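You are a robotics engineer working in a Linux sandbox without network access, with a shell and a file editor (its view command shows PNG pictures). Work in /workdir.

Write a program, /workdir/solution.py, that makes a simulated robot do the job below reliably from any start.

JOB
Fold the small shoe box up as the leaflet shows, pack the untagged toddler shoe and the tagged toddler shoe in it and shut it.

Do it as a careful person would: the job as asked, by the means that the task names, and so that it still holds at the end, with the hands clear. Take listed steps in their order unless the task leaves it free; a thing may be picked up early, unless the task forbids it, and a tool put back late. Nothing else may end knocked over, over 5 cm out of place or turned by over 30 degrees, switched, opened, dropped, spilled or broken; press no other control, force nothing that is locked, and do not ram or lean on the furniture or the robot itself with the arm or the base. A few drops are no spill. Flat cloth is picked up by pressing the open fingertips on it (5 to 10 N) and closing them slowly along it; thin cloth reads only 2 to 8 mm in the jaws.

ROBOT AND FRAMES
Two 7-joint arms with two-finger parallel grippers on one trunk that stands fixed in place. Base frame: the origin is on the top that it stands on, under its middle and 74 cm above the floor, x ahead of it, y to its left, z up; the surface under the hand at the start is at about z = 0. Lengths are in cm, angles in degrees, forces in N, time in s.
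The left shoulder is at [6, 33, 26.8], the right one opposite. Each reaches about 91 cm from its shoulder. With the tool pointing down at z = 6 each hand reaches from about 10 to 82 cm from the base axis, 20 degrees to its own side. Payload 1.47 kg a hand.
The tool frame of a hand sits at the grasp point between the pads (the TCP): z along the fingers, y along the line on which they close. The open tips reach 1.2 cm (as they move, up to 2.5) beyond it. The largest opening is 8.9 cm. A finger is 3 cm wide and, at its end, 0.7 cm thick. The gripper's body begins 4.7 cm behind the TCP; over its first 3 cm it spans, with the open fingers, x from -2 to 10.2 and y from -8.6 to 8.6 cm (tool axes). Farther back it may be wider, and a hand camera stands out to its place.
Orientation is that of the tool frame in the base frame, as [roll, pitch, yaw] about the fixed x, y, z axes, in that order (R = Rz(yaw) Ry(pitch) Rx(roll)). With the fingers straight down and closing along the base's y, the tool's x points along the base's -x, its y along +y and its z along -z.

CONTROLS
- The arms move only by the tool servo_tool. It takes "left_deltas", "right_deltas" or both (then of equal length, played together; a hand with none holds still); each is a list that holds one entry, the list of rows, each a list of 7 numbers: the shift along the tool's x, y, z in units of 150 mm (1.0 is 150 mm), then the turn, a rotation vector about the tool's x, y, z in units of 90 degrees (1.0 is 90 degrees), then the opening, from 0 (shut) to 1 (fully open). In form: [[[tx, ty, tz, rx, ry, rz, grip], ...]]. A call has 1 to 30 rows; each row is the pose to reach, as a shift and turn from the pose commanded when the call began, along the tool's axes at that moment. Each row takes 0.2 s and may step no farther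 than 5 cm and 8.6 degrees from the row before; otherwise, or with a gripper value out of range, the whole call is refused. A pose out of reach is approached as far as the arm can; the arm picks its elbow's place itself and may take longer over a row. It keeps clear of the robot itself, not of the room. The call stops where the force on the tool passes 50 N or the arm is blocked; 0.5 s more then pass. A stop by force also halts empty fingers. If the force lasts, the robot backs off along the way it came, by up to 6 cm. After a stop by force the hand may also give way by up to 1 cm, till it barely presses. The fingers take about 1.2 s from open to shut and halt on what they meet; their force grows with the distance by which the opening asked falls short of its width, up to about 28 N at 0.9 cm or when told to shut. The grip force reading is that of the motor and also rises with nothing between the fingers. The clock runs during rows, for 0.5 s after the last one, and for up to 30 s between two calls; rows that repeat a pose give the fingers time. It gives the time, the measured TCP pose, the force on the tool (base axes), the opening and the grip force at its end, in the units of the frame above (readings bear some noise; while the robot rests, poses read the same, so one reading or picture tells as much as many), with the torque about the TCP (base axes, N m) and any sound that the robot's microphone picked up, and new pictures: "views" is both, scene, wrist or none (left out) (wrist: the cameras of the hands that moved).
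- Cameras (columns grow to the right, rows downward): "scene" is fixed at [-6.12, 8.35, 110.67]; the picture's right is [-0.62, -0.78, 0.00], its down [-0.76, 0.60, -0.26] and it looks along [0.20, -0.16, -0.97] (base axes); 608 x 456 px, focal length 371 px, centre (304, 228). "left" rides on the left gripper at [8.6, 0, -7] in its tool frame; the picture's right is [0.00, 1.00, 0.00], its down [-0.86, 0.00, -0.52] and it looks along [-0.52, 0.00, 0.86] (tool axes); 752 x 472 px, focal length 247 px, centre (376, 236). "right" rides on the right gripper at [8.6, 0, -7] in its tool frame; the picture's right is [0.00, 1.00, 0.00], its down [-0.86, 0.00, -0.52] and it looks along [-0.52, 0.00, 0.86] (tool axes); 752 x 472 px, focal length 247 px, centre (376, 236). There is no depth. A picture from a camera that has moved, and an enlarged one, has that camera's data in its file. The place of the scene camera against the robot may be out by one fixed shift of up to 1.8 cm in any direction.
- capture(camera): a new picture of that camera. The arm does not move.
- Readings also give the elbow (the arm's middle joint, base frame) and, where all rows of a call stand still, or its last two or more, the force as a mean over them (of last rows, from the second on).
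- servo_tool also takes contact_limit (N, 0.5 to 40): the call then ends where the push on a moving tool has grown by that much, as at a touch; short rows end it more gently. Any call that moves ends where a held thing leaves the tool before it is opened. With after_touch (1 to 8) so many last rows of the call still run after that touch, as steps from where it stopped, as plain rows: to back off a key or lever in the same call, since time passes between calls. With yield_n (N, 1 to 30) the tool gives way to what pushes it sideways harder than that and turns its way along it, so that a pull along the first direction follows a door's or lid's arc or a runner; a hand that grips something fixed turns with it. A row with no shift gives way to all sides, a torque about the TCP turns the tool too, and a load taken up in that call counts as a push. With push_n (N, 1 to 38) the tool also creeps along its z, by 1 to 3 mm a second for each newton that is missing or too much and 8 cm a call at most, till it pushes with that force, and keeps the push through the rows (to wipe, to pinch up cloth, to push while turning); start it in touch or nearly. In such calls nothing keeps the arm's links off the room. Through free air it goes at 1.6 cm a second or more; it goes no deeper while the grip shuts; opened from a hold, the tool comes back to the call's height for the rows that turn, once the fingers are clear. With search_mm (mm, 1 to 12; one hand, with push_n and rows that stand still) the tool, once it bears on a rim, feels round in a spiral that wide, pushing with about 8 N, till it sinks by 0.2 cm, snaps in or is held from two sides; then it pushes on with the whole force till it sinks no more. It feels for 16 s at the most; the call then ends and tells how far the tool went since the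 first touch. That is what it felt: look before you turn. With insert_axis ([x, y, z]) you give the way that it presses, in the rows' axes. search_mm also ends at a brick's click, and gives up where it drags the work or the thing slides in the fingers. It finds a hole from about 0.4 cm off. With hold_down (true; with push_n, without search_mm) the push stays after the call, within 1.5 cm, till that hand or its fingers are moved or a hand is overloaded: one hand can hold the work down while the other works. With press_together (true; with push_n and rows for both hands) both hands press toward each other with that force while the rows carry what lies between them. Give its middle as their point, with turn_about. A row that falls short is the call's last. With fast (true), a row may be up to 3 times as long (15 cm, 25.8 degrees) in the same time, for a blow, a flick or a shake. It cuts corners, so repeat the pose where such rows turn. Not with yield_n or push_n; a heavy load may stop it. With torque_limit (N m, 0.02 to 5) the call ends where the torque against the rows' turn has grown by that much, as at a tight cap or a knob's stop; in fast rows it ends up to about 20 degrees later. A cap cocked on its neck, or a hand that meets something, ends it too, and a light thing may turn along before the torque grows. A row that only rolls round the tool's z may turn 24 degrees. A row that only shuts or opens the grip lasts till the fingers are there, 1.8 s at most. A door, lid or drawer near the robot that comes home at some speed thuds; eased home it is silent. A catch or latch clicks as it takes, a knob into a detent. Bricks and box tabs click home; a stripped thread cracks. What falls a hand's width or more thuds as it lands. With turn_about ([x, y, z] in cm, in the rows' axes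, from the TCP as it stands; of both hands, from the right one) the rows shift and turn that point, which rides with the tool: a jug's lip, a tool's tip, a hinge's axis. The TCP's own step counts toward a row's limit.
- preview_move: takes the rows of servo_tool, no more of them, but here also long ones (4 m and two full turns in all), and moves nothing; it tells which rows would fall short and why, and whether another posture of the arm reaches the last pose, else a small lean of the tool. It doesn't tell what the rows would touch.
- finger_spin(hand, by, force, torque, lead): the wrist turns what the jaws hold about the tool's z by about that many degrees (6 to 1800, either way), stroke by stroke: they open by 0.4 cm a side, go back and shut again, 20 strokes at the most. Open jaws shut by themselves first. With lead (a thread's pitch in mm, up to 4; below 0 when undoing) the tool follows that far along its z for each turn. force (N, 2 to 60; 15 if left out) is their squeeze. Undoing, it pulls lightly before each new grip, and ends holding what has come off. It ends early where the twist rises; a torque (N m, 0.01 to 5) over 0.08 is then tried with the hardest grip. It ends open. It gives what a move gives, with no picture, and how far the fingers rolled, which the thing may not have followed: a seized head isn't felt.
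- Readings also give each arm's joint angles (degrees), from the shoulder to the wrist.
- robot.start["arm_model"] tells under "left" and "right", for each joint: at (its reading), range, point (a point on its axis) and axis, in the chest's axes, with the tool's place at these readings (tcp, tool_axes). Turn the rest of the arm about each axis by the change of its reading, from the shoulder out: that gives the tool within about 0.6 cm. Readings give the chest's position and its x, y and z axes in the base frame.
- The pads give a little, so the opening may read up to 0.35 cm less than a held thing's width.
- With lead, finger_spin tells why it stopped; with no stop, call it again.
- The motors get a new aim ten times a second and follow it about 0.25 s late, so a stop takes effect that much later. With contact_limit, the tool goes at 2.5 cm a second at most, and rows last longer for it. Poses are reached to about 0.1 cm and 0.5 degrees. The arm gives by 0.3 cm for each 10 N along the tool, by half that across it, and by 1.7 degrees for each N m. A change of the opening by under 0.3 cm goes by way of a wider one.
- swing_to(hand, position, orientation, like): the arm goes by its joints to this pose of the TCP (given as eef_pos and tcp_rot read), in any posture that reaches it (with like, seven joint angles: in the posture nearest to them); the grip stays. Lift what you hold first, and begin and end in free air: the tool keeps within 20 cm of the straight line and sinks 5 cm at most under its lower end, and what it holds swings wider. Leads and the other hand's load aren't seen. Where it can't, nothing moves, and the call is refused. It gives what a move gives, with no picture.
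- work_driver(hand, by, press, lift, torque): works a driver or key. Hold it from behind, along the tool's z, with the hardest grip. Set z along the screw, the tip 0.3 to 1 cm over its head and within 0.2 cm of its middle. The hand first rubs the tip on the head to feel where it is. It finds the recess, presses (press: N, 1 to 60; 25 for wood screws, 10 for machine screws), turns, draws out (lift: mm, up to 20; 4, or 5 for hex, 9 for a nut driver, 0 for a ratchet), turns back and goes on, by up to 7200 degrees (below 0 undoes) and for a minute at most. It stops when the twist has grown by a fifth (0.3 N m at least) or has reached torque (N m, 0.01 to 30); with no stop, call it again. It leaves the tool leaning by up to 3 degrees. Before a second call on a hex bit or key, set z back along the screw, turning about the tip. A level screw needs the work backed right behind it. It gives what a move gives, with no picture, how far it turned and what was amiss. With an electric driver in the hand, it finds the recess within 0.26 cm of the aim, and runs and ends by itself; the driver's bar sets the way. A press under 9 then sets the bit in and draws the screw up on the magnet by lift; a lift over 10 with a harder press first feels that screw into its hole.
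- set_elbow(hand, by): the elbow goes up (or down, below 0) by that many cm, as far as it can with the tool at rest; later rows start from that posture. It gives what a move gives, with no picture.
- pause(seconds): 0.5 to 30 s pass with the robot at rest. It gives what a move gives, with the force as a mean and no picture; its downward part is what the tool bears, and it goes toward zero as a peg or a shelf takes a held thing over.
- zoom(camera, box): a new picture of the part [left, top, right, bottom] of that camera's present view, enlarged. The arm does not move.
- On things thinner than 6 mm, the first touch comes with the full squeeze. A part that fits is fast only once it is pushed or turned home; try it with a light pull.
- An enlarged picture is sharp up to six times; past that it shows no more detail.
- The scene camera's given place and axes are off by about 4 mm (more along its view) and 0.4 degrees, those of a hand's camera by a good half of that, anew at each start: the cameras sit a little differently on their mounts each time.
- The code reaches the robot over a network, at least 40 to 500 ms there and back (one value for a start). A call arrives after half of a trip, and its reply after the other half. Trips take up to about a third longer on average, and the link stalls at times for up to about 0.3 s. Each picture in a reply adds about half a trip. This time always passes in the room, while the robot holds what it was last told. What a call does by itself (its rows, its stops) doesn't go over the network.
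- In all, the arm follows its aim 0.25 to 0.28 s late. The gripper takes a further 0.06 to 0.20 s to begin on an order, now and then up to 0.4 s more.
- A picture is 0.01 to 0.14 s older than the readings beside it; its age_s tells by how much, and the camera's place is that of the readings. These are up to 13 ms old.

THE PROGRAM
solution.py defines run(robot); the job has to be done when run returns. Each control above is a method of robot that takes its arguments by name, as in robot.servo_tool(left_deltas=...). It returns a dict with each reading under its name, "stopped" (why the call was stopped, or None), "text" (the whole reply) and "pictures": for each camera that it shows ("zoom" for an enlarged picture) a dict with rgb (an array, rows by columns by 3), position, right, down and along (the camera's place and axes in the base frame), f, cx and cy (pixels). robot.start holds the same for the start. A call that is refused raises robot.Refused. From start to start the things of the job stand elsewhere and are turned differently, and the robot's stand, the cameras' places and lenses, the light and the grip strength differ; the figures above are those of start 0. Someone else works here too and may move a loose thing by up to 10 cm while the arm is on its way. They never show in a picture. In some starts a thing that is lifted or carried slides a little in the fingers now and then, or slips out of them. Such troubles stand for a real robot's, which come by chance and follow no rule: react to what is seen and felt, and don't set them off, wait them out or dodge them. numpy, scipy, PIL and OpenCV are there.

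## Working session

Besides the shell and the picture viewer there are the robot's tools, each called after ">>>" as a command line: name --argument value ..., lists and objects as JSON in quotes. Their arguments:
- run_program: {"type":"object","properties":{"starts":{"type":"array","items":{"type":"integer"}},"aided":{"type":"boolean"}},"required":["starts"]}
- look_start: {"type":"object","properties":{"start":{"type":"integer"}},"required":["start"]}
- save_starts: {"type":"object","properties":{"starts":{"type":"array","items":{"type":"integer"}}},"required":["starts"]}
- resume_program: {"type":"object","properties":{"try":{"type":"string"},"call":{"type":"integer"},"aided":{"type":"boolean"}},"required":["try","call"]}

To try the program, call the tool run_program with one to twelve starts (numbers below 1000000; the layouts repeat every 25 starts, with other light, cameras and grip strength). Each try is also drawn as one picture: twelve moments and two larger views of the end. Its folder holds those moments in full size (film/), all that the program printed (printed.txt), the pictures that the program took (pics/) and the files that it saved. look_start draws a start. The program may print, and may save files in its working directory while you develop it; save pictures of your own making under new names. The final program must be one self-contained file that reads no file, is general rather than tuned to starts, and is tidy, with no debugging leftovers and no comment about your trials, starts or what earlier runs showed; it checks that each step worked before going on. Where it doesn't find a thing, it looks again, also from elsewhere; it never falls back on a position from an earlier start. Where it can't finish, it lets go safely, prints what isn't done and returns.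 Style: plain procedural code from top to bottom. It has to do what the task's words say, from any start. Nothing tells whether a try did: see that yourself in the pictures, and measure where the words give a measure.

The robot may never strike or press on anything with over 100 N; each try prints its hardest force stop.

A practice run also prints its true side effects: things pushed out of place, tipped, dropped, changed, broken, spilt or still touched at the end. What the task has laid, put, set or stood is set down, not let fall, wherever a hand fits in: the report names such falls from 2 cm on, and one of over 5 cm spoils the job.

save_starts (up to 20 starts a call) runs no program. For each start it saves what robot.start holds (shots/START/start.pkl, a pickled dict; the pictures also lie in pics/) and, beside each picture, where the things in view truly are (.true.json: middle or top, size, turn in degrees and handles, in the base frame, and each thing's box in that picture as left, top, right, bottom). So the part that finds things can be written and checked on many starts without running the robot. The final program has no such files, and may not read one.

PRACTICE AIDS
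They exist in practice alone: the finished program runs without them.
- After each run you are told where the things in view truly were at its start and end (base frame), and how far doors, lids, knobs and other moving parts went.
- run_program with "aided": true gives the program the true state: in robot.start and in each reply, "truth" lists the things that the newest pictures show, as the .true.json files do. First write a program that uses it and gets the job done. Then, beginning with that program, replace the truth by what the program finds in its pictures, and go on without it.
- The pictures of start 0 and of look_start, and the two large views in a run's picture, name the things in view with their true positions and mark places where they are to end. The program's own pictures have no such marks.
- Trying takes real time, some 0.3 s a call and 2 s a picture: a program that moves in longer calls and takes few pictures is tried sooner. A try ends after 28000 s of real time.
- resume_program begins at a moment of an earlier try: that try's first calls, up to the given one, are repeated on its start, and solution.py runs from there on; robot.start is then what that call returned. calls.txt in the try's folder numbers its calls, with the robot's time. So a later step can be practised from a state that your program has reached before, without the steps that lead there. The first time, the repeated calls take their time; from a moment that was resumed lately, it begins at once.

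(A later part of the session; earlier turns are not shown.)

>>> run_program --starts '[0,2,3,4,5,6,7,8,10,11]' --aided true

```text
start 0: the program ran to its end; ended at 80 s after 58 calls; force stops 0; side effects: none; picture: runs/060_start0/film.png
truly, at the start (base frame, cm): small shoe box middle [17.5, -9.6, 0.1], turned -92.0 degrees; untagged toddler shoe middle [7.9, 19.0, 2.6], turned 142.0 degrees; small shoe box inside top [17.9, -9.7, 0.2], turned -92.0 degrees; tagged toddler shoe middle [21.3, -38.2, 2.6], turned 142.0 degrees; small shoe box tuck flap middle [43.6, -10.4, 0.1], turned to -0.0 degrees (shut 90.0, open 0.0); small shoe box left lid wing middle [35.5, -0.5, 0.1], turned to 0.0 degrees (shut 90.0, open 0.0); small shoe box lid middle [35.2, -10.1, 0.1], turned to -0.0 degrees (shut 90.0, open 0.0); small shoe box left back ear middle [26.5, 0.5, 0.1], turned to 0.0 degrees (shut 90.0, open 0.0); small shoe box back wall middle [26.4, -9.9, 0.1], turned to -0.0 degrees (shut 90.0, open 0.0); small shoe box right lid wing middle [35.0, -19.8, 0.1], turned to 0.0 degrees (shut 90.0, open 0.0); heel light middle [15.5, -94.0, 0.9], turned -95.0 degrees; packed blue carton middle [54.7, 31.5, 11.0], turned -92.0 degrees; cell lid middle [22.5, -94.0, 0.5], turned -90.0 degrees; shank middle [5.5, -99.0, 0.5], turned -98.0 degrees; small shoe box right back ear middle [25.9, -20.3, 0.1], turned to 0.0 degrees (shut 90.0, open 0.0); small shoe box left outer wall middle [17.8, 1.6, 0.1], turned to -0.0 degrees (shut 90.0, open 0.0)
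truly, at the end (base frame, cm): small shoe box middle [17.5, -9.6, 0.1], turned -92.0 degrees; untagged toddler shoe middle [7.9, 19.0, 2.6], turned 142.0 degrees; small shoe box inside top [17.9, -9.7, 0.2], turned -92.0 degrees; tagged toddler shoe middle [21.3, -38.2, 2.6], turned 142.0 degrees; packed blue carton middle [54.7, 31.5, 11.0], turned -92.0 degrees; small shoe box front wall middle [8.6, -9.4, 0.1], turned to 0.0 degrees (shut 90.0, open 0.0); small shoe box right front ear middle [8.5, -19.8, 0.1], turned to -0.0 degrees (shut 90.0, open 0.0); small shoe box left front ear middle [9.0, 1.0, 0.1], turned to -0.0 degrees (shut 90.0, open 0.0); small shoe box right outer wall middle [17.2, -20.9, 0.1], turned to -0.0 degrees (shut 90.0, open 0.0); small shoe box left outer wall middle [17.8, 1.6, 0.1], turned to -0.0 degrees (shut 90.0, open 0.0); small shoe box back wall middle [26.4, -9.9, 0.1], turned to -0.0 degrees (shut 90.0, open 0.0); small shoe box right wall top middle [17.1, -24.4, 0.1], turned to 0.0 degrees (shut 90.0, open 0.0); small shoe box left wall top middle [17.9, 5.1, 0.1], turned to 0.0 degrees (shut 90.0, open 0.0); small shoe box right back ear middle [25.9, -20.3, 0.1], turned to 0.0 degrees (shut 90.0, open 0.0); small shoe box left back ear middle [26.5, 0.5, 0.1], turned to 0.0 degrees (shut 90.0, open 0.0); small shoe box right inner wall middle [17.0, -27.8, 0.1], turned to 0.0 degrees (shut 90.0, open 0.0)
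truly, parts that move: small shoe box tuck flap turns from 90 (shut) to 0 (open) degrees: -0 at the start, -0 to -0 on the way, -0 at the end; small shoe box left lid wing turns from 90 (shut) to 0 (open) degrees: 0 at the start, 0 to 0 on the way, 0 at the end; small shoe box lid turns from 90 (shut) to 0 (open) degrees: -0 at the start, -0 to -0 on the way, -0 at the end; small shoe box left back ear turns from 90 (shut) to 0 (open) degrees: 0 at the start, 0 to 0 on the way, 0 at the end; small shoe box back wall turns from 90 (shut) to 0 (open) degrees: -0 at the start, -0 to -0 on the way, -0 at the end; small shoe box right lid wing turns from 90 (shut) to 0 (open) degrees: 0 at the start, 0 to 0 on the way, 0 at the end; small shoe box right back ear turns from 90 (shut) to 0 (open) degrees: 0 at the start, 0 to 0 on the way, 0 at the end; small shoe box left outer wall turns from 90 (shut) to 0 (open) degrees: -0 at the start, -0 to -0 on the way, -0 at the end
Not done: the job stopped while moving a shoe aside (no free way for the left arm).
calls 57 pics 19 drags 0 cpu 12 ['17:no free way for the left arm', '24:no free way for the left arm', '30:the left arm met something or ', '39:no free way for the left arm', '48:no free way for the left arm', '57:no free way for the left arm']

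start 2: the program ran to its end; ended at 1947 s after 1000 calls; force stops 5, the hardest at 68 N; side effects: none; picture: runs/060_start2/film.png
truly, at the start (base frame, cm): small shoe box middle [11.8, 17.9, 0.1], turned -84.0 degrees; untagged toddler shoe middle [17.0, 42.8, 2.6], turned -82.0 degrees; small shoe box inside top [12.2, 17.9, 0.2], turned -84.0 degrees; tagged toddler shoe middle [25.3, -12.8, 2.6], turned 45.0 degrees; box leaflet middle [51.0, -10.7, 13.3], turned -90.0 degrees; small shoe box right lid wing middle [30.6, 10.2, 0.1], turned to 0.0 degrees (shut 90.0, open 0.0); small shoe box tuck flap middle [37.8, 20.8, 0.1], turned to -0.0 degrees (shut 90.0, open 0.0); small shoe box lid middle [29.4, 19.8, 0.1], turned to -0.0 degrees (shut 90.0, open 0.0); small shoe box right back ear middle [21.6, 8.5, 0.1], turned to 0.0 degrees (shut 90.0, open 0.0); small shoe box back wall middle [20.7, 18.9, 0.1], turned to -0.0 degrees (shut 90.0, open 0.0); small shoe box left lid wing middle [28.4, 29.4, 0.1], turned to 0.0 degrees (shut 90.0, open 0.0); small shoe box right inner wall middle [13.8, -0.1, 0.1], turned to 0.0 degrees (shut 90.0, open 0.0); small shoe box left inner wall middle [9.8, 35.9, 0.1], turned to 0.0 degrees (shut 90.0, open 0.0); small shoe box right wall top middle [13.4, 3.3, 0.1], turned to 0.0 degrees (shut 90.0, open 0.0); small shoe box right outer wall middle [13.0, 6.7, 0.1], turned to -0.0 degrees (shut 90.0, open 0.0); small shoe box left wall top middle [10.2, 32.5, 0.1], turned to 0.0 degrees (shut 90.0, open 0.0)
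truly, at the end (base frame, cm): small shoe box middle [30.1, 37.2, 0.1], turned 71.0 degrees; untagged toddler shoe middle [20.8, 60.8, 2.6], turned -37.0 degrees; small shoe box inside top [29.7, 37.4, 0.2], turned 71.0 degrees; tagged toddler shoe middle [25.3, -12.8, 2.6], turned 45.0 degrees; small shoe box right wall top middle [32.7, 44.7, 6.5], turned to 93.1 degrees (shut 90.0, open 0.0); small shoe box left lid wing middle [22.9, 32.3, 12.6], turned to 95.6 degrees (shut 90.0, open 0.0); small shoe box right lid wing middle [27.4, 45.5, 12.6], turned to 97.5 degrees (shut 90.0, open 0.0); small shoe box right inner wall middle [32.6, 44.4, 3.3], turned to 86.2 degrees (shut 90.0, open 0.0); small shoe box right outer wall middle [32.7, 44.9, 3.3], turned to 89.6 degrees (shut 90.0, open 0.0); small shoe box front wall middle [35.5, 35.4, 3.3], turned to 90.5 degrees (shut 90.0, open 0.0); small shoe box left inner wall middle [24.5, 21.0, 2.3], turned to 46.7 degrees (shut 90.0, open 0.0); small shoe box left front ear middle [31.1, 26.3, 3.1], turned to 28.5 degrees (shut 90.0, open 0.0); small shoe box right back ear middle [29.4, 45.8, 3.4], turned to 89.5 degrees (shut 90.0, open 0.0); small shoe box left back ear middle [24.3, 31.1, 3.4], turned to 93.1 degrees (shut 90.0, open 0.0); small shoe box left wall top middle [25.3, 23.3, 0.1], turned to -1.5 degrees (shut 90.0, open 0.0); small shoe box left outer wall middle [26.4, 26.6, 0.1], turned to 0.1 degrees (shut 90.0, open 0.0)
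truly, parts that move: small shoe box right lid wing turns from 90 (shut) to 0 (open) degrees: 0 at the start, 0 to 172 on the way, 97.5 at the end; small shoe box tuck flap turns from 90 (shut) to 0 (open) degrees: -0 at the start, -0 to 129.5 on the way, 60.3 at the end; small shoe box lid turns from 90 (shut) to 0 (open) degrees: -0 at the start, -21.1 to 0.3 on the way, -7.1 at the end; small shoe box right back ear turns from 90 (shut) to 0 (open) degrees: 0 at the start, 0 to 165.1 on the way, 89.5 at the end; small shoe box back wall turns from 90 (shut) to 0 (open) degrees: -0 at the start, -0.6 to 91.9 on the way, 84.6 at the end; small shoe box left lid wing turns from 90 (shut) to 0 (open) degrees: 0 at the start, -0.1 to 166.6 on the way, 95.6 at the end; small shoe box right inner wall turns from 90 (shut) to 0 (open) degrees: 0 at the start, -0.1 to 149.5 on the way, 86.2 at the end; small shoe box left inner wall turns from 90 (shut) to 0 (open) degrees: 0 at the start, -0.1 to 111.1 on the way, 46.7 at the end
Not done: the job stopped while folding the crease ('outer', -1) (the jaws missed the card).
calls 1000 pics 192 drags 32 cpu 119 ['133:no room to work on the box', '547:the left hand was held up: sto', '557:the jaws missed the card', '568:the jaws missed the card', '771:the right hand was held up: st', '807:the right hand was held up: st', '853:the right hand was held up: st', '878:the right hand was held up: st']

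start 3: the program ran to its end; ended at 1409 s after 750 calls; force stops 0; side effects: none; picture: runs/060_start3/film.png
truly, at the start (base frame, cm): small shoe box middle [1.4, 16.4, 0.1], turned -82.0 degrees; untagged toddler shoe middle [28.9, 31.4, 2.6], turned 81.0 degrees; small shoe box inside top [1.8, 16.5, 0.2], turned -82.0 degrees; tagged toddler shoe middle [18.9, -9.1, 2.6], turned 171.0 degrees; packed blue carton middle [49.7, 56.5, 11.0], turned -92.0 degrees; box leaflet middle [44.4, -17.2, 13.3], turned -95.0 degrees; packed blue carton middle [49.5, 57.0, 3.7], turned -87.0 degrees; small shoe box tuck flap middle [27.3, 20.1, 0.1], turned to -0.0 degrees (shut 90.0, open 0.0); small shoe box right lid wing middle [20.3, 9.3, 0.1], turned to 0.0 degrees (shut 90.0, open 0.0); small shoe box lid middle [18.9, 18.9, 0.1], turned to -0.0 degrees (shut 90.0, open 0.0); small shoe box right back ear middle [11.5, 7.4, 0.1], turned to 0.0 degrees (shut 90.0, open 0.0); small shoe box left lid wing middle [17.7, 28.5, 0.1], turned to 0.0 degrees (shut 90.0, open 0.0)
truly, at the end (base frame, cm): small shoe box middle [37.7, 32.6, 0.1], turned 46.0 degrees; untagged toddler shoe middle [36.0, 34.4, 2.8], turned -40.0 degrees; small shoe box inside top [37.4, 32.9, 0.2], turned 46.0 degrees; tagged toddler shoe middle [39.5, 30.9, 3.1], turned -43.0 degrees; small shoe box left wall top middle [32.2, 26.9, 6.5], turned to 86.2 degrees (shut 90.0, open 0.0); small shoe box front wall middle [41.8, 28.6, 3.3], turned to 90.3 degrees (shut 90.0, open 0.0); small shoe box right wall top middle [43.1, 38.3, 6.5], turned to 85.5 degrees (shut 90.0, open 0.0); small shoe box left inner wall middle [32.4, 27.1, 3.4], turned to 93.2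 degrees (shut 90.0, open 0.0); small shoe box left outer wall middle [32.0, 26.7, 3.3], turned to 89.6 degrees (shut 90.0, open 0.0); small shoe box right inner wall middle [42.9, 38.0, 3.4], turned to 93.8 degrees (shut 90.0, open 0.0); small shoe box right outer wall middle [43.3, 38.4, 3.3], turned to 89.6 degrees (shut 90.0, open 0.0); small shoe box left back ear middle [27.2, 31.7, 3.9], turned to 89.7 degrees (shut 90.0, open 0.0); small shoe box right back ear middle [38.1, 43.0, 3.9], turned to 89.8 degrees (shut 90.0, open 0.0); small shoe box back wall middle [31.6, 38.4, 1.8], turned to 32.2 degrees (shut 90.0, open 0.0); small shoe box left lid wing middle [22.2, 37.7, 8.5], turned to 95.3 degrees (shut 90.0, open 0.0); small shoe box right lid wing middle [32.1, 48.0, 8.6], turned to 89.4 degrees (shut 90.0, open 0.0)
truly, parts that move: small shoe box tuck flap turns from 90 (shut) to 0 (open) degrees: -0 at the start, -0.1 to 131.4 on the way, 59.7 at the end; small shoe box right lid wing turns from 90 (shut) to 0 (open) degrees: 0 at the start, 0 to 167.9 on the way, 89.4 at the end; small shoe box lid turns from 90 (shut) to 0 (open) degrees: -0 at the start, -13.7 to 0.3 on the way, -0.8 at the end; small shoe box right back ear turns from 90 (shut) to 0 (open) degrees: 0 at the start, 0 to 162 on the way, 89.8 at the end; small shoe box left lid wing turns from 90 (shut) to 0 (open) degrees: 0 at the start, -0.1 to 167 on the way, 95.3 at the end; small shoe box back wall turns from 90 (shut) to 0 (open) degrees: -0 at the start, -0.4 to 84.3 on the way, 32.2 at the end; small shoe box left back ear turns from 90 (shut) to 0 (open) degrees: 0 at the start, 0 to 157.9 on the way, 89.7 at the end; small shoe box left outer wall turns from 90 (shut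) to 0 (open) degrees: -0 at the start, -0.1 to 90.4 on the way, 89.6 at the end
Not done: the job stopped while shutting the lid (no room to work on the box).
calls 750 pics 129 drags 16 cpu 510 ['740:no room to work on the box', '742:no room to work on the box', '744:no room to work on the box', '746:no room to work on the box', '748:no room to work on the box', '750:no room to work on the box']

start 4: the program ran to its end; ended at 1751 s after 967 calls; force stops 0; side effects: none; picture: runs/060_start4/film.png
truly, at the start (base frame, cm): small shoe box middle [17.0, 13.8, 0.1], turned -93.0 degrees; untagged toddler shoe middle [25.7, 32.3, 2.7], turned 121.0 degrees; small shoe box inside top [17.4, 13.8, 0.2], turned -93.0 degrees; tagged toddler shoe middle [19.0, -21.1, 2.6], turned 3.0 degrees; packed blue carton middle [54.7, 51.5, 11.0], turned -92.0 degrees; packed blue carton middle [54.5, 52.0, 3.7], turned -87.0 degrees; small shoe box tuck flap middle [43.1, 12.3, 0.1], turned to -0.0 degrees (shut 90.0, open 0.0); small shoe box right lid wing middle [34.2, 3.2, 0.1], turned to 0.0 degrees (shut 90.0, open 0.0); box leaflet middle [47.1, -22.3, 13.3], turned -82.0 degrees; small shoe box lid middle [34.7, 12.8, 0.1], turned to -0.0 degrees (shut 90.0, open 0.0); small shoe box right back ear middle [25.1, 3.0, 0.1], turned to 0.0 degrees (shut 90.0, open 0.0); small shoe box left lid wing middle [35.3, 22.4, 0.1], turned to 0.0 degrees (shut 90.0, open 0.0); small shoe box back wall middle [25.9, 13.3, 0.1], turned to 0.0 degrees (shut 90.0, open 0.0); small shoe box left inner wall middle [18.1, 31.9, 0.1], turned to 0.0 degrees (shut 90.0, open 0.0); small shoe box left back ear middle [26.3, 23.7, 0.1], turned to 0.0 degrees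 (shut 90.0, open 0.0); small shoe box left wall top middle [17.9, 28.5, 0.1], turned to 0.0 degrees (shut 90.0, open 0.0)
truly, at the end (base frame, cm): small shoe box lid middle [38.8, 11.3, 6.3], turned to 93.5 degrees (shut 90.0, open 0.0); small shoe box left wall top middle [43.5, 5.0, 6.5], turned to 86.5 degrees (shut 90.0, open 0.0); small shoe box right wall top middle [34.5, 17.9, 6.5], turned to 87.7 degrees (shut 90.0, open 0.0); small shoe box front wall middle [43.7, 14.7, 3.3], turned to 89.3 degrees (shut 90.0, open 0.0); small shoe box tuck flap middle [43.4, 14.5, 3.2], turned to 85.9 degrees (shut 90.0, open 0.0); small shoe box back wall middle [34.2, 8.2, 3.3], turned to 88.6 degrees (shut 90.0, open 0.0); small shoe box right lid wing middle [34.9, 17.0, 3.9], turned to 98.8 degrees (shut 90.0, open 0.0); small shoe box left inner wall middle [43.3, 5.2, 3.4], turned to 92.8 degrees (shut 90.0, open 0.0); small shoe box right inner wall middle [34.7, 17.7, 3.4], turned to 91.6 degrees (shut 90.0, open 0.0); small shoe box left outer wall middle [43.6, 4.8, 3.3], turned to 89.6 degrees (shut 90.0, open 0.0); small shoe box right outer wall middle [34.4, 18.1, 3.3], turned to 89.6 degrees (shut 90.0, open 0.0); packed blue carton middle [54.5, 52.0, 11.0], turned -95.0 degrees; packed blue carton middle [54.5, 52.0, 3.7], turned -87.0 degrees; box leaflet middle [47.1, -22.3, 13.3], turned -82.0 degrees
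truly, parts that move: small shoe box tuck flap turns from 90 (shut) to 0 (open) degrees: -0 at the start, -0 to 127.9 on the way, 85.9 at the end; small shoe box right lid wing turns from 90 (shut) to 0 (open) degrees: 0 at the start, 0 to 167.7 on the way, 98.8 at the end; small shoe box lid turns from 90 (shut) to 0 (open) degrees: -0 at the start, -19.6 to 94.4 on the way, 93.5 at the end; small shoe box right back ear turns from 90 (shut) to 0 (open) degrees: 0 at the start, 0 to 162.8 on the way, 89.5 at the end; small shoe box left lid wing turns from 90 (shut) to 0 (open) degrees: 0 at the start, -0.1 to 164.5 on the way, 94.2 at the end; small shoe box back wall turns from 90 (shut) to 0 (open) degrees: 0 at the start, -0.2 to 91.9 on the way, 88.6 at the end; small shoe box left inner wall turns from 90 (shut) to 0 (open) degrees: 0 at the start, 0 to 149.5 on the way, 92.8 at the end; small shoe box left back ear turns from 90 (shut) to 0 (open) degrees: 0 at the start, 0 to 159.7 on the way, 89.5 at the end
calls 966 pics 179 drags 28 cpu 129 ['163:no room to work on the box']

start 5: the program ran to its end; ended at 1844 s after 1074 calls; force stops 0; side effects: none; picture: runs/060_start5/film.png
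truly, at the start (base frame, cm): small shoe box middle [2.5, 16.7, 0.1], turned -93.0 degrees; untagged toddler shoe middle [15.8, 46.5, 2.6], turned -124.0 degrees; small shoe box inside top [2.9, 16.7, 0.2], turned -93.0 degrees; tagged toddler shoe middle [21.3, -10.4, 2.6], turned -58.0 degrees; box leaflet middle [46.5, -10.1, 13.3], turned -89.0 degrees; small shoe box tuck flap middle [28.6, 15.2, 0.1], turned to -0.0 degrees (shut 90.0, open 0.0); small shoe box right lid wing middle [19.7, 6.0, 0.1], turned to 0.0 degrees (shut 90.0, open 0.0); small shoe box lid middle [20.2, 15.7, 0.1], turned to -0.0 degrees (shut 90.0, open 0.0); small shoe box left lid wing middle [20.8, 25.3, 0.1], turned to 0.0 degrees (shut 90.0, open 0.0); small shoe box right back ear middle [10.6, 5.8, 0.1], turned to 0.0 degrees (shut 90.0, open 0.0); small shoe box back wall middle [11.4, 16.2, 0.1], turned to -0.0 degrees (shut 90.0, open 0.0); small shoe box left inner wall middle [3.5, 34.8, 0.1], turned to 0.0 degrees (shut 90.0, open 0.0)
truly, at the end (base frame, cm): small shoe box lid middle [29.8, 17.2, 6.4], turned to 92.6 degrees (shut 90.0, open 0.0); small shoe box right wall top middle [27.5, 24.7, 6.5], turned to 90.3 degrees (shut 90.0, open 0.0); small shoe box left wall top middle [32.6, 9.8, 6.5], turned to 86.7 degrees (shut 90.0, open 0.0); small shoe box front wall middle [35.4, 19.1, 3.3], turned to 89.4 degrees (shut 90.0, open 0.0); small shoe box back wall middle [24.6, 15.4, 3.3], turned to 89.0 degrees (shut 90.0, open 0.0); small shoe box tuck flap middle [35.2, 19.0, 3.3], turned to 86.9 degrees (shut 90.0, open 0.0); small shoe box left inner wall middle [32.5, 10.1, 3.4], turned to 92.7 degrees (shut 90.0, open 0.0); small shoe box right inner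 wall middle [27.6, 24.5, 3.4], turned to 89.0 degrees (shut 90.0, open 0.0); small shoe box right outer wall middle [27.4, 24.9, 3.3], turned to 89.6 degrees (shut 90.0, open 0.0); small shoe box left outer wall middle [32.6, 9.6, 3.3], turned to 89.6 degrees (shut 90.0, open 0.0); box leaflet middle [48.8, -10.7, 13.3], turned -94.0 degrees; packed blue carton middle [49.7, 56.5, 11.0], turned -92.0 degrees; packed blue carton middle [49.5, 57.0, 3.7], turned -87.0 degrees
truly, parts that move: small shoe box tuck flap turns from 90 (shut) to 0 (open) degrees: -0 at the start, -0 to 133.1 on the way, 86.9 at the end; small shoe box right lid wing turns from 90 (shut) to 0 (open) degrees: 0 at the start, 0 to 167.4 on the way, 93.5 at the end; small shoe box lid turns from 90 (shut) to 0 (open) degrees: -0 at the start, -20.4 to 93.4 on the way, 92.6 at the end; small shoe box left lid wing turns from 90 (shut) to 0 (open) degrees: 0 at the start, -0.1 to 166.2 on the way, 94.9 at the end; small shoe box right back ear turns from 90 (shut) to 0 (open) degrees: 0 at the start, 0 to 163.3 on the way, 89.5 at the end; small shoe box back wall turns from 90 (shut) to 0 (open) degrees: -0 at the start, -0.2 to 91.9 on the way, 89 at the end; small shoe box left inner wall turns from 90 (shut) to 0 (open) degrees: 0 at the start, -0.1 to 154.8 on the way, 92.7 at the end; small shoe box left back ear turns from 90 (shut) to 0 (open) degrees: 0 at the start, 0 to 162.4 on the way, 89.5 at the end
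calls 1074 pics 201 drags 38 cpu 160 ['139:no room to work on the box']

start 6: the program ran to its end; ended at 1883 s after 1087 calls; force stops 0; side effects: none; picture: runs/060_start6/film.png
truly, at the start (base frame, cm): small shoe box middle [4.7, 18.1, 0.1], turned -88.0 degrees; untagged toddler shoe middle [9.7, 52.7, 2.6], turned 152.0 degrees; small shoe box inside top [5.1, 18.1, 0.2], turned -88.0 degrees; tagged toddler shoe middle [16.3, -16.3, 2.6], turned 32.0 degrees; box leaflet middle [43.6, -16.5, 13.3], turned -94.0 degrees; small shoe box tuck flap middle [30.8, 19.0, 0.1], turned to -0.0 degrees (shut 90.0, open 0.0); small shoe box right lid wing middle [22.8, 9.1, 0.1], turned to 0.0 degrees (shut 90.0, open 0.0); small shoe box left inner wall middle [4.0, 36.2, 0.1], turned to 0.0 degrees (shut 90.0, open 0.0); small shoe box lid middle [22.3, 18.7, 0.1], turned to -0.0 degrees (shut 90.0, open 0.0); small shoe box left wall top middle [4.1, 32.8, 0.1], turned to 0.0 degrees (shut 90.0, open 0.0); small shoe box right back ear middle [13.8, 8.0, 0.1], turned to 0.0 degrees (shut 90.0, open 0.0); small shoe box left lid wing middle [22.1, 28.4, 0.1], turned to 0.0 degrees (shut 90.0, open 0.0); small shoe box back wall middle [13.6, 18.4, 0.1], turned to -0.0 degrees (shut 90.0, open 0.0); small shoe box left outer wall middle [4.2, 29.4, 0.1], turned to -0.0 degrees (shut 90.0, open 0.0); small shoe box left back ear middle [13.0, 28.8, 0.1], turned to 0.0 degrees (shut 90.0, open 0.0); small shoe box left front ear middle [-4.5, 28.1, 0.1], turned to -0.0 degrees (shut 90.0, open 0.0)
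truly, at the end (base frame, cm): small shoe box middle [30.3, 14.4, 0.1], turned 95.0 degrees; small shoe box lid middle [30.0, 14.4, 6.4], turned to 93.2 degrees (shut 90.0, open 0.0); small shoe box right wall top middle [29.6, 22.3, 6.5], turned to 88.5 degrees (shut 90.0, open 0.0); small shoe box left wall top middle [31.1, 6.6, 6.5], turned to 86.9 degrees (shut 90.0, open 0.0); small shoe box front wall middle [36.1, 15.0, 3.3], turned to 89.0 degrees (shut 90.0, open 0.0); small shoe box tuck flap middle [35.6, 14.9, 3.5], turned to 86.1 degrees (shut 90.0, open 0.0); small shoe box back wall middle [24.5, 13.9, 3.3], turned to 87.6 degrees (shut 90.0, open 0.0); small shoe box right inner wall middle [29.6, 22.0, 3.4], turned to 90.8 degrees (shut 90.0, open 0.0); small shoe box left inner wall middle [31.0, 6.9, 3.4], turned to 92.5 degrees (shut 90.0, open 0.0); small shoe box right back ear middle [26.3, 21.9, 3.2], turned to 89.5 degrees (shut 90.0, open 0.0); small shoe box right outer wall middle [29.6, 22.5, 3.3], turned to 89.6 degrees (shut 90.0, open 0.0); small shoe box left back ear middle [27.8, 6.3, 3.2], turned to 89.5 degrees (shut 90.0, open 0.0); small shoe box left outer wall middle [31.1, 6.4, 3.3], turned to 89.6 degrees (shut 90.0, open 0.0); box leaflet middle [43.6, -16.5, 13.3], turned -94.0 degrees
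truly, parts that move: small shoe box tuck flap turns from 90 (shut) to 0 (open) degrees: -0 at the start, -0 to 131.9 on the way, 86.1 at the end; small shoe box right lid wing turns from 90 (shut) to 0 (open) degrees: 0 at the start, 0 to 167.4 on the way, 99 at the end; small shoe box left inner wall turns from 90 (shut) to 0 (open) degrees: 0 at the start, -0.1 to 154.5 on the way, 92.5 at the end; small shoe box lid turns from 90 (shut) to 0 (open) degrees: -0 at the start, -19.8 to 94.5 on the way, 93.2 at the end; small shoe box left wall top turns from 90 (shut) to 0 (open) degrees: 0 at the start, -2.4 to 88.9 on the way, 86.9 at the end; small shoe box right back ear turns from 90 (shut) to 0 (open) degrees: 0 at the start, 0 to 162.4 on the way, 89.5 at the end; small shoe box left lid wing turns from 90 (shut) to 0 (open) degrees: 0 at the start, -0.1 to 164.5 on the way, 93.9 at the end; small shoe box back wall turns from 90 (shut) to 0 (open) degrees: -0 at the start, -0.3 to 91.9 on the way, 87.6 at the end
calls 1086 pics 208 drags 37 cpu 154 ['22:the shoe has been moved', '155:no room to work on the box', '1031:the left hand was held up: sto', '1046:the jaws missed the card']

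start 7: the program ran to its end; ended at 1607 s after 945 calls; force stops 0; side effects: none; picture: runs/060_start7/film.png
truly, at the start (base frame, cm): small shoe box middle [18.7, 16.9, 0.1], turned -67.0 degrees; untagged toddler shoe middle [20.6, 39.8, 2.6], turned 66.0 degrees; small shoe box inside top [19.0, 17.0, 0.2], turned -67.0 degrees; tagged toddler shoe middle [18.9, -24.9, 2.6], turned -107.0 degrees; small shoe box right lid wing middle [38.8, 14.9, 0.1], turned to 0.0 degrees (shut 90.0, open 0.0); small shoe box right back ear middle [30.7, 10.7, 0.1], turned to 0.0 degrees (shut 90.0, open 0.0); small shoe box right inner wall middle [25.7, 0.2, 0.1], turned to 0.0 degrees (shut 90.0, open 0.0); box leaflet middle [52.4, -23.9, 13.3], turned -88.0 degrees; small shoe box right wall top middle [24.4, 3.3, 0.1], turned to 0.0 degrees (shut 90.0, open 0.0); small shoe box lid middle [35.0, 23.7, 0.1], turned to -0.0 degrees (shut 90.0, open 0.0); small shoe box right outer wall middle [23.0, 6.4, 0.1], turned to -0.0 degrees (shut 90.0, open 0.0); small shoe box tuck flap middle [42.7, 27.0, 0.1], turned to -0.0 degrees (shut 90.0, open 0.0); small shoe box back wall middle [26.9, 20.3, 0.1], turned to -0.0 degrees (shut 90.0, open 0.0); small shoe box right front ear middle [14.6, 3.9, 0.1], turned to -0.0 degrees (shut 90.0, open 0.0); small shoe box left lid wing middle [31.3, 32.7, 0.1], turned to 0.0 degrees (shut 90.0, open 0.0); small shoe box left back ear middle [22.7, 29.8, 0.1], turned to 0.0 degrees (shut 90.0, open 0.0)
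truly, at the end (base frame, cm): small shoe box lid middle [40.9, 26.5, 6.3], turned to 93.5 degrees (shut 90.0, open 0.0); small shoe box right wall top middle [47.1, 31.4, 6.5], turned to 87.0 degrees (shut 90.0, open 0.0); small shoe box left wall top middle [35.1, 21.2, 6.5], turned to 86.0 degrees (shut 90.0, open 0.0); small shoe box front wall middle [44.8, 21.9, 3.3], turned to 89.6 degrees (shut 90.0, open 0.0); small shoe box back wall middle [37.4, 30.7, 3.3], turned to 88.6 degrees (shut 90.0, open 0.0); small shoe box tuck flap middle [44.6, 22.2, 3.2], turned to 85.9 degrees (shut 90.0, open 0.0); small shoe box right inner wall middle [46.9, 31.2, 3.4], turned to 92.3 degrees (shut 90.0, open 0.0); small shoe box left inner wall middle [35.3, 21.4, 3.4], turned to 93.3 degrees (shut 90.0, open 0.0); small shoe box right outer wall middle [47.3, 31.5, 3.3], turned to 89.6 degrees (shut 90.0, open 0.0); small shoe box left outer wall middle [34.9, 21.1, 3.3], turned to 89.6 degrees (shut 90.0, open 0.0); packed blue carton middle [54.7, 51.5, 11.0], turned -92.0 degrees; packed blue carton middle [54.5, 52.0, 3.7], turned -87.0 degrees; box leaflet middle [52.4, -23.9, 13.3], turned -88.0 degrees
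truly, parts that move: small shoe box right lid wing turns from 90 (shut) to 0 (open) degrees: 0 at the start, 0 to 166.8 on the way, 92.3 at the end; small shoe box right back ear turns from 90 (shut) to 0 (open) degrees: 0 at the start, 0 to 163.1 on the way, 89.5 at the end; small shoe box right inner wall turns from 90 (shut) to 0 (open) degrees: 0 at the start, -0.1 to 155.6 on the way, 92.3 at the end; small shoe box right wall top turns from 90 (shut) to 0 (open) degrees: 0 at the start, -2.4 to 92.7 on the way, 87 at the end; small shoe box lid turns from 90 (shut) to 0 (open) degrees: -0 at the start, -18.4 to 93.6 on the way, 93.5 at the end; small shoe box right outer wall turns from 90 (shut) to 0 (open) degrees: -0 at the start, -0.1 to 90.4 on the way, 89.6 at the end; small shoe box tuck flap turns from 90 (shut) to 0 (open) degrees: -0 at the start, -0 to 130.5 on the way, 85.9 at the end; small shoe box back wall turns from 90 (shut) to 0 (open) degrees: -0 at the start, -0.2 to 91.9 on the way, 88.6 at the end
calls 945 pics 169 drags 23 cpu 110 ['162:no room to work on the box']

start 8: the program ran to its end; ended at 1502 s after 792 calls; force stops 1, the hardest at 58 N; side effects: none; picture: runs/060_start8/film.png
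truly, at the start (base frame, cm): small shoe box middle [11.3, -14.2, 0.1], turned -88.0 degrees; untagged toddler shoe middle [18.3, 14.1, 2.6], turned -162.0 degrees; tagged toddler shoe middle [21.2, -37.6, 2.6], turned -67.0 degrees; small shoe box tuck flap middle [37.4, -13.1, 0.1], turned to -0.0 degrees (shut 90.0, open 0.0); small shoe box left lid wing middle [28.7, -3.8, 0.1], turned to 0.0 degrees (shut 90.0, open 0.0); small shoe box lid middle [29.0, -13.5, 0.1], turned to -0.0 degrees (shut 90.0, open 0.0); small shoe box right lid wing middle [29.5, -23.1, 0.1], turned to 0.0 degrees (shut 90.0, open 0.0); small shoe box back wall middle [20.2, -13.9, 0.1], turned to -0.0 degrees (shut 90.0, open 0.0); heel light middle [15.5, -94.0, 0.9], turned -95.0 degrees; cell lid middle [22.5, -94.0, 0.5], turned -90.0 degrees; shank middle [5.5, -99.0, 0.5], turned -98.0 degrees; small shoe box right back ear middle [20.5, -24.2, 0.1], turned to 0.0 degrees (shut 90.0, open 0.0); box leaflet middle [48.3, -44.4, 13.3], turned -86.0 degrees; cell rest middle [29.0, -94.0, 0.8], turned -90.0 degrees; packed blue carton middle [54.7, 31.5, 11.0], turned -92.0 degrees; small shoe box left outer wall middle [10.8, -3.0, 0.1], turned to -0.0 degrees (shut 90.0, open 0.0)
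truly, at the end (base frame, cm): small shoe box lid middle [28.8, -6.2, 6.3], turned to 93.9 degrees (shut 90.0, open 0.0); small shoe box right wall top middle [32.6, 0.7, 6.5], turned to 86.3 degrees (shut 90.0, open 0.0); small shoe box left wall top middle [25.5, -13.4, 6.5], turned to 87.5 degrees (shut 90.0, open 0.0); small shoe box front wall middle [34.2, -8.9, 3.3], turned to 89.7 degrees (shut 90.0, open 0.0); small shoe box back wall middle [23.9, -3.7, 3.3], turned to 88.3 degrees (shut 90.0, open 0.0); small shoe box tuck flap middle [33.9, -8.7, 3.2], turned to 85.5 degrees (shut 90.0, open 0.0); small shoe box right inner wall middle [32.5, 0.5, 3.4], turned to 93.0 degrees (shut 90.0, open 0.0); small shoe box left inner wall middle [25.7, -13.1, 3.4], turned to 91.9 degrees (shut 90.0, open 0.0); small shoe box right outer wall middle [32.7, 0.9, 3.3], turned to 89.6 degrees (shut 90.0, open 0.0); small shoe box left outer wall middle [25.4, -13.6, 3.3], turned to 89.6 degrees (shut 90.0, open 0.0); box leaflet middle [48.3, -44.4, 13.3], turned -86.0 degrees
truly, parts that move: small shoe box tuck flap turns from 90 (shut) to 0 (open) degrees: -0 at the start, -0 to 130 on the way, 85.5 at the end; small shoe box left lid wing turns from 90 (shut) to 0 (open) degrees: 0 at the start, -0.1 to 167.1 on the way, 95.7 at the end; small shoe box lid turns from 90 (shut) to 0 (open) degrees: -0 at the start, -15.8 to 93.9 on the way, 93.9 at the end; small shoe box right lid wing turns from 90 (shut) to 0 (open) degrees: 0 at the start, 0 to 166.6 on the way, 95.8 at the end; small shoe box back wall turns from 90 (shut) to 0 (open) degrees: -0 at the start, -0.2 to 91.9 on the way, 88.3 at the end; small shoe box right back ear turns from 90 (shut) to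 0 (open) degrees: 0 at the start, 0 to 162.9 on the way, 89.5 at the end; small shoe box left outer wall turns from 90 (shut) to 0 (open) degrees: -0 at the start, -0.1 to 90.8 on the way, 89.6 at the end; small shoe box left back ear turns from 90 (shut) to 0 (open) degrees: 0 at the start, 0 to 161 on the way, 89.5 at the end
calls 790 pics 112 drags 8 cpu 88 ['20:the shoe has been moved', '519:the left arm met something or ', '612:the right hand was held up: st']

start 10: the program ran to its end; ended at 1419 s after 727 calls; force stops 0; side effects: none; picture: runs/060_start10/film.png
truly, at the start (base frame, cm): small shoe box middle [17.3, 7.3, 0.1], turned -100.0 degrees; untagged toddler shoe middle [35.4, 30.7, 2.6], turned 63.0 degrees; small shoe box inside top [17.7, 7.3, 0.2], turned -100.0 degrees; tagged toddler shoe middle [19.4, -31.1, 2.6], turned 52.0 degrees; small shoe box tuck flap middle [43.0, 2.8, 0.1], turned to -0.0 degrees (shut 90.0, open 0.0); small shoe box right lid wing middle [33.1, -5.3, 0.1], turned to 0.0 degrees (shut 90.0, open 0.0); small shoe box lid middle [34.7, 4.3, 0.1], turned to -0.0 degrees (shut 90.0, open 0.0); box leaflet middle [48.7, -33.7, 13.3], turned -96.0 degrees; small shoe box right back ear middle [24.1, -4.4, 0.1], turned to 0.0 degrees (shut 90.0, open 0.0); small shoe box left lid wing middle [36.5, 13.7, 0.1], turned to 0.0 degrees (shut 90.0, open 0.0); packed blue carton middle [54.7, 41.5, 11.0], turned -92.0 degrees; small shoe box back wall middle [26.1, 5.8, 0.1], turned to -0.0 degrees (shut 90.0, open 0.0); small shoe box left back ear middle [27.7, 16.0, 0.1], turned to 0.0 degrees (shut 90.0, open 0.0); packed blue carton middle [54.5, 42.0, 3.7], turned -87.0 degrees; small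 shoe box left inner wall middle [20.5, 25.2, 0.1], turned to 0.0 degrees (shut 90.0, open 0.0); small shoe box right outer wall middle [15.3, -3.8, 0.1], turned to -0.0 degrees (shut 90.0, open 0.0)
truly, at the end (base frame, cm): small shoe box middle [50.4, 18.9, 0.1], turned 114.0 degrees; untagged toddler shoe middle [47.5, 17.6, 2.8], turned 26.0 degrees; tagged toddler shoe middle [52.1, 19.5, 2.8], turned 28.0 degrees; small shoe box right lid wing middle [43.4, 23.2, 12.4], turned to 101.2 degrees (shut 90.0, open 0.0); small shoe box tuck flap middle [45.5, 16.7, 19.3], turned to 59.7 degrees (shut 90.0, open 0.0); small shoe box right wall top middle [47.2, 26.1, 6.5], turned to 88.6 degrees (shut 90.0, open 0.0); small shoe box lid middle [44.0, 16.0, 12.0], turned to -0.8 degrees (shut 90.0, open 0.0); small shoe box right back ear middle [44.0, 24.7, 3.4], turned to 89.5 degrees (shut 90.0, open 0.0); small shoe box right outer wall middle [47.1, 26.3, 3.3], turned to 89.6 degrees (shut 90.0, open 0.0); small shoe box right inner wall middle [47.3, 25.8, 3.4], turned to 90.8 degrees (shut 90.0, open 0.0); packed blue carton middle [54.7, 41.5, 11.0], turned -92.0 degrees; small shoe box right front ear middle [50.1, 27.4, 3.2], turned to 89.5 degrees (shut 90.0, open 0.0); small shoe box back wall middle [44.9, 16.5, 3.3], turned to 84.0 degrees (shut 90.0, open 0.0); small shoe box left lid wing middle [49.0, 10.5, 12.4], turned to 93.8 degrees (shut 90.0, open 0.0); packed blue carton middle [54.5, 42.0, 3.7], turned -87.0 degrees; small shoe box front wall middle [55.6, 21.2, 3.3], turned to 89.7 degrees (shut 90.0, open 0.0)
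truly, parts that move: small shoe box tuck flap turns from 90 (shut) to 0 (open) degrees: -0 at the start, -0 to 129.2 on the way, 59.7 at the end; small shoe box right lid wing turns from 90 (shut) to 0 (open) degrees: 0 at the start, 0 to 172 on the way, 101.2 at the end; small shoe box lid turns from 90 (shut) to 0 (open) degrees: -0 at the start, -15.5 to 0.4 on the way, -0.8 at the end; small shoe box right back ear turns from 90 (shut) to 0 (open) degrees: 0 at the start, 0 to 162.1 on the way, 89.5 at the end; small shoe box left lid wing turns from 90 (shut) to 0 (open) degrees: 0 at the start, -0.1 to 164.3 on the way, 93.8 at the end; small shoe box back wall turns from 90 (shut) to 0 (open) degrees: -0 at the start, -0.4 to 91.9 on the way, 84 at the end; small shoe box left back ear turns from 90 (shut) to 0 (open) degrees: 0 at the start, 0 to 161.1 on the way, 89.5 at the end; small shoe box left inner wall turns from 90 (shut) to 0 (open) degrees: 0 at the start, 0 to 155.1 on the way, 92.1 at the end
Not done: the job stopped while shutting the lid (no room to work on the box).
calls 723 pics 120 drags 9 cpu 314 ['218:the left arm met something or ', '222:the right arm met something or', '702:no room to work on the box', '715:no room to work on the box', '717:no room to work on the box', '719:no room to work on the box', '721:no room to work on the box', '723:no room to work on the box']

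start 11: the program ran to its end; ended at 1130 s after 672 calls; force stops 1, the hardest at 62 N; side effects: none; picture: runs/060_start11/film.png
truly, at the start (base frame, cm): small shoe box middle [12.5, 13.7, 0.1], turned -78.0 degrees; untagged toddler shoe middle [17.1, 48.4, 2.6], turned 135.0 degrees; small shoe box inside top [12.9, 13.8, 0.2], turned -78.0 degrees; tagged toddler shoe middle [20.4, -16.4, 2.6], turned -92.0 degrees; small shoe box tuck flap middle [38.1, 19.1, 0.1], turned to -0.0 degrees (shut 90.0, open 0.0); small shoe box right lid wing middle [31.9, 7.9, 0.1], turned to 0.0 degrees (shut 90.0, open 0.0); box leaflet middle [46.9, -15.8, 13.3], turned -85.0 degrees; small shoe box lid middle [29.8, 17.3, 0.1], turned to -0.0 degrees (shut 90.0, open 0.0); small shoe box right back ear middle [23.2, 5.3, 0.1], turned to 0.0 degrees (shut 90.0, open 0.0); small shoe box left lid wing middle [28.0, 26.8, 0.1], turned to 0.0 degrees (shut 90.0, open 0.0); small shoe box back wall middle [21.2, 15.5, 0.1], turned to -0.0 degrees (shut 90.0, open 0.0); small shoe box right outer wall middle [14.8, 2.7, 0.1], turned to -0.0 degrees (shut 90.0, open 0.0); small shoe box left back ear middle [19.0, 25.6, 0.1], turned to 0.0 degrees (shut 90.0, open 0.0); small shoe box right inner wall middle [16.2, -4.0, 0.1], turned to 0.0 degrees (shut 90.0, open 0.0); small shoe box left inner wall middle [8.8, 31.4, 0.1], turned to 0.0 degrees (shut 90.0, open 0.0)
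truly, at the end (base frame, cm): small shoe box middle [39.2, 35.9, 3.5], turned 119.0 degrees; untagged toddler shoe middle [13.7, 63.1, 2.6], turned 111.0 degrees; small shoe box inside top [38.9, 35.7, 3.3], turned 119.0 degrees; tagged toddler shoe middle [20.4, -16.4, 2.6], turned -92.0 degrees; small shoe box front wall middle [41.8, 37.3, 9.5], turned to 85.1 degrees (shut 90.0, open 0.0); small shoe box left front ear middle [43.8, 29.3, 8.1], turned to 88.0 degrees (shut 90.0, open 0.0); small shoe box right inner wall middle [29.4, 43.9, 10.0], turned to 60.1 degrees (shut 90.0, open 0.0); small shoe box right front ear middle [36.2, 43.2, 8.1], turned to 89.4 degrees (shut 90.0, open 0.0); small shoe box right outer wall middle [33.1, 44.2, 5.4], turned to 47.1 degrees (shut 90.0, open 0.0); small shoe box left outer wall middle [44.7, 25.9, 3.5], turned to 0.4 degrees (shut 90.0, open 0.0); small shoe box left back ear middle [36.3, 25.4, 2.6], turned to 92.3 degrees (shut 90.0, open 0.0); small shoe box left wall top middle [46.3, 22.9, 3.5], turned to 0.7 degrees (shut 90.0, open 0.0); small shoe box right back ear middle [28.8, 38.9, 2.6], turned to 93.8 degrees (shut 90.0, open 0.0); small shoe box left inner wall middle [47.9, 19.9, 3.6], turned to -0.0 degrees (shut 90.0, open 0.0); small shoe box back wall middle [32.4, 32.1, 0.1], turned to 36.4 degrees (shut 90.0, open 0.0); small shoe box left lid wing middle [28.0, 21.6, 2.5], turned to 94.9 degrees (shut 90.0, open 0.0)
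truly, parts that move: small shoe box tuck flap turns from 90 (shut) to 0 (open) degrees: -0 at the start, -0 to 130.1 on the way, 72.7 at the end; small shoe box right lid wing turns from 90 (shut) to 0 (open) degrees: 0 at the start, 0 to 166.6 on the way, 86.2 at the end; small shoe box lid turns from 90 (shut) to 0 (open) degrees: -0 at the start, -7.4 to 0.2 on the way, -1.3 at the end; small shoe box right back ear turns from 90 (shut) to 0 (open) degrees: 0 at the start, 0 to 163.7 on the way, 93.8 at the end; small shoe box left lid wing turns from 90 (shut) to 0 (open) degrees: 0 at the start, -0.1 to 165.6 on the way, 94.9 at the end; small shoe box back wall turns from 90 (shut) to 0 (open) degrees: -0 at the start, -0.4 to 81.4 on the way, 36.4 at the end; small shoe box right outer wall turns from 90 (shut) to 0 (open) degrees: -0 at the start, -0.1 to 91.9 on the way, 47.1 at the end; small shoe box left back ear turns from 90 (shut) to 0 (open) degrees: 0 at the start, 0 to 161.3 on the way, 92.3 at the end
Not done: the job stopped while folding the crease ('outer', 1) (the box cannot be made out).
calls 671 pics 136 drags 23 cpu 92 ['139:no room to work on the box', '645:the left hand was held up: sto']
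```

```bash
cd /workdir; cut -c1-170 runs/060_start0/log.txt | head -30; echo; grep -v hover runs/060_start11/log.txt | cut -c1-150 | tail -22
```

```text
16 t23 look 17.6,-9.6,-91.6 err(0.1,-0.0,0.0) r927 w27 d0.04
16 t23 survey wall 49.0 7.7,19.0,50.3 r0 err(-0.2,0.0,-1.7) | 21.3,-38.4,54.8 r0 err(0.0,-0.2,2.8) [4.0, 5.2] [-0.   0.2 -0.1 -0.1  0.   0.1  0.  -0.1  0.1  0.  -0.2 -0.2
16 t23 == moving a shoe aside
17 t28 AGAIN no free way for the left arm move_aside>take>transfer
19 t28 look 17.6,-9.6,-91.5 err(0.1,-0.0,0.0) r478 w13 d0.06
19 t28   view_of 7.7,19.0 24 r478 w13 d0.06
23 t34 shoes 7.8,19.0,49.6 r0 err(-0.1,-0.0,-2.4) | 21.3,-38.4,54.8 r0 err(0.0,-0.2,2.8)
24 t37 AGAIN no free way for the left arm move_aside>take>transfer
26 t37 look 17.6,-9.6,-91.5 err(0.1,-0.0,0.1) r440 w11 d0.05
26 t37   view_of 7.8,19.0 24 r440 w11 d0.05
28 t40 shoes 8.1,18.9,51.6 r0 err(0.2,-0.1,-0.4) | 21.3,-38.4,54.8 r0 err(0.0,-0.2,2.8)
29 t44 REFUSED swing_to it found no way there; nothing moved
30 t46   stop servo_tool ['left_'] stopped in row 1 (left hand): the arm was blocked (forearm on something outside); the commanded pose is now th
30 t46 AGAIN the left arm met something or lost its load move_aside>take>transfer
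32 t46 look 17.6,-9.6,-91.5 err(0.1,-0.0,0.1) r447 w11 d0.05
32 t46   view_of 8.1,18.9 24 r447 w11 d0.05
36 t51 shoes 7.9,19.2,51.9 r0 err(0.0,0.2,-0.1) | 21.3,-38.4,54.8 r0 err(0.0,-0.2,2.8)
39 t58 AGAIN no free way for the left arm move_aside>take>transfer
41 t58 look 17.6,-9.6,-91.5 err(0.1,0.0,0.0) r454 w12 d0.05
41 t58   view_of 7.9,19.2 24 r454 w12 d0.05
45 t63 shoes 7.9,19.1,50.3 r0 err(0.0,0.1,-1.7) | 21.3,-38.4,54.8 r0 err(0.0,-0.2,2.8)
48 t69 AGAIN no free way for the left arm move_aside>take>transfer
50 t69 look 17.6,-9.6,-91.5 err(0.1,0.0,0.5) r475 w8 d0.05
50 t69   view_of 7.9,19.1 24 r475 w8 d0.05
54 t74 shoes 7.9,19.1,49.8 r0 err(-0.0,0.1,-2.2) | 21.3,-38.4,54.8 r0 err(0.0,-0.2,2.8)
57 t80 AGAIN no free way for the left arm move_aside>take>transfer
57 t80 END

505 t846 arranged m2.2 [('r', 0), ('l', 30)] cpu2
533 t897 look 33.8,28.4,-100.1 err(-0.1,-0.0,-0.0) r237 w5 d0.06 i+=90/88 fe-=89/90
533 t897 == folding the crease ('outer', 1)
534 t899 arranged m2.2 [('r', 0), ('l', 30)] cpu0
560 t937 look 33.7,28.5,-100.4 err(-0.1,-0.0,-0.2) r351 w12 d0.05 o+=38/38 i+=45/46
560 t937 == folding the crease ('outer', 1)
560 t937 drag r 0.0,-5.7,5.7 -> 31.0,24.4,30.9
576 t968 look 30.9,24.5,30.4 err(-0.1,0.1,0.0) r380 w25 d0.05 w+=89/89
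576 t968 drag l -4.0,-5.7,5.7 -> 48.1,30.9,60.7
591 t993 look 47.9,31.1,60.8 err(-0.1,-0.0,-0.1) r155 w10 d0.09 tuck=69/73
591 t993 drag l -4.0,-5.7,5.7 -> 40.0,36.4,119.1
603 t1011 look 39.9,36.5,118.8 err(0.0,0.0,-0.1) r176 w9 d0.08
606 t1016 arranged m1.9 [('l', 0), ('r', 0)] cpu7
645 t1084   stop servo_tool ['left_'] stopped in row 8 (left hand): the force on the tool passed its limit at 62 N (the readings are from after the 
645 t1084 AGAIN the left hand was held up: stopped in row 8 (left hand): the force on the tool passed its limit at 62 N (the readings are from after t
646 t1086   stop servo_tool ['left_'] stopped in row 4 (left hand): the held thing left the tool; the commanded pose is now the measured one
650 t1089   view_of 38.7,33.5 32 r127 w237 d0.11
654 t1096   view_of 38.7,33.5 35 r54 w187 d0.38
658 t1104   view_of 38.7,33.5 38 r121 w185 d0.17
662 t1114   view_of 28.0,8.0 41 r190 w214 d0.25
667 t1123   view_of 28.0,8.0 44 r331 w129 d0.09
671 t1130 END
```

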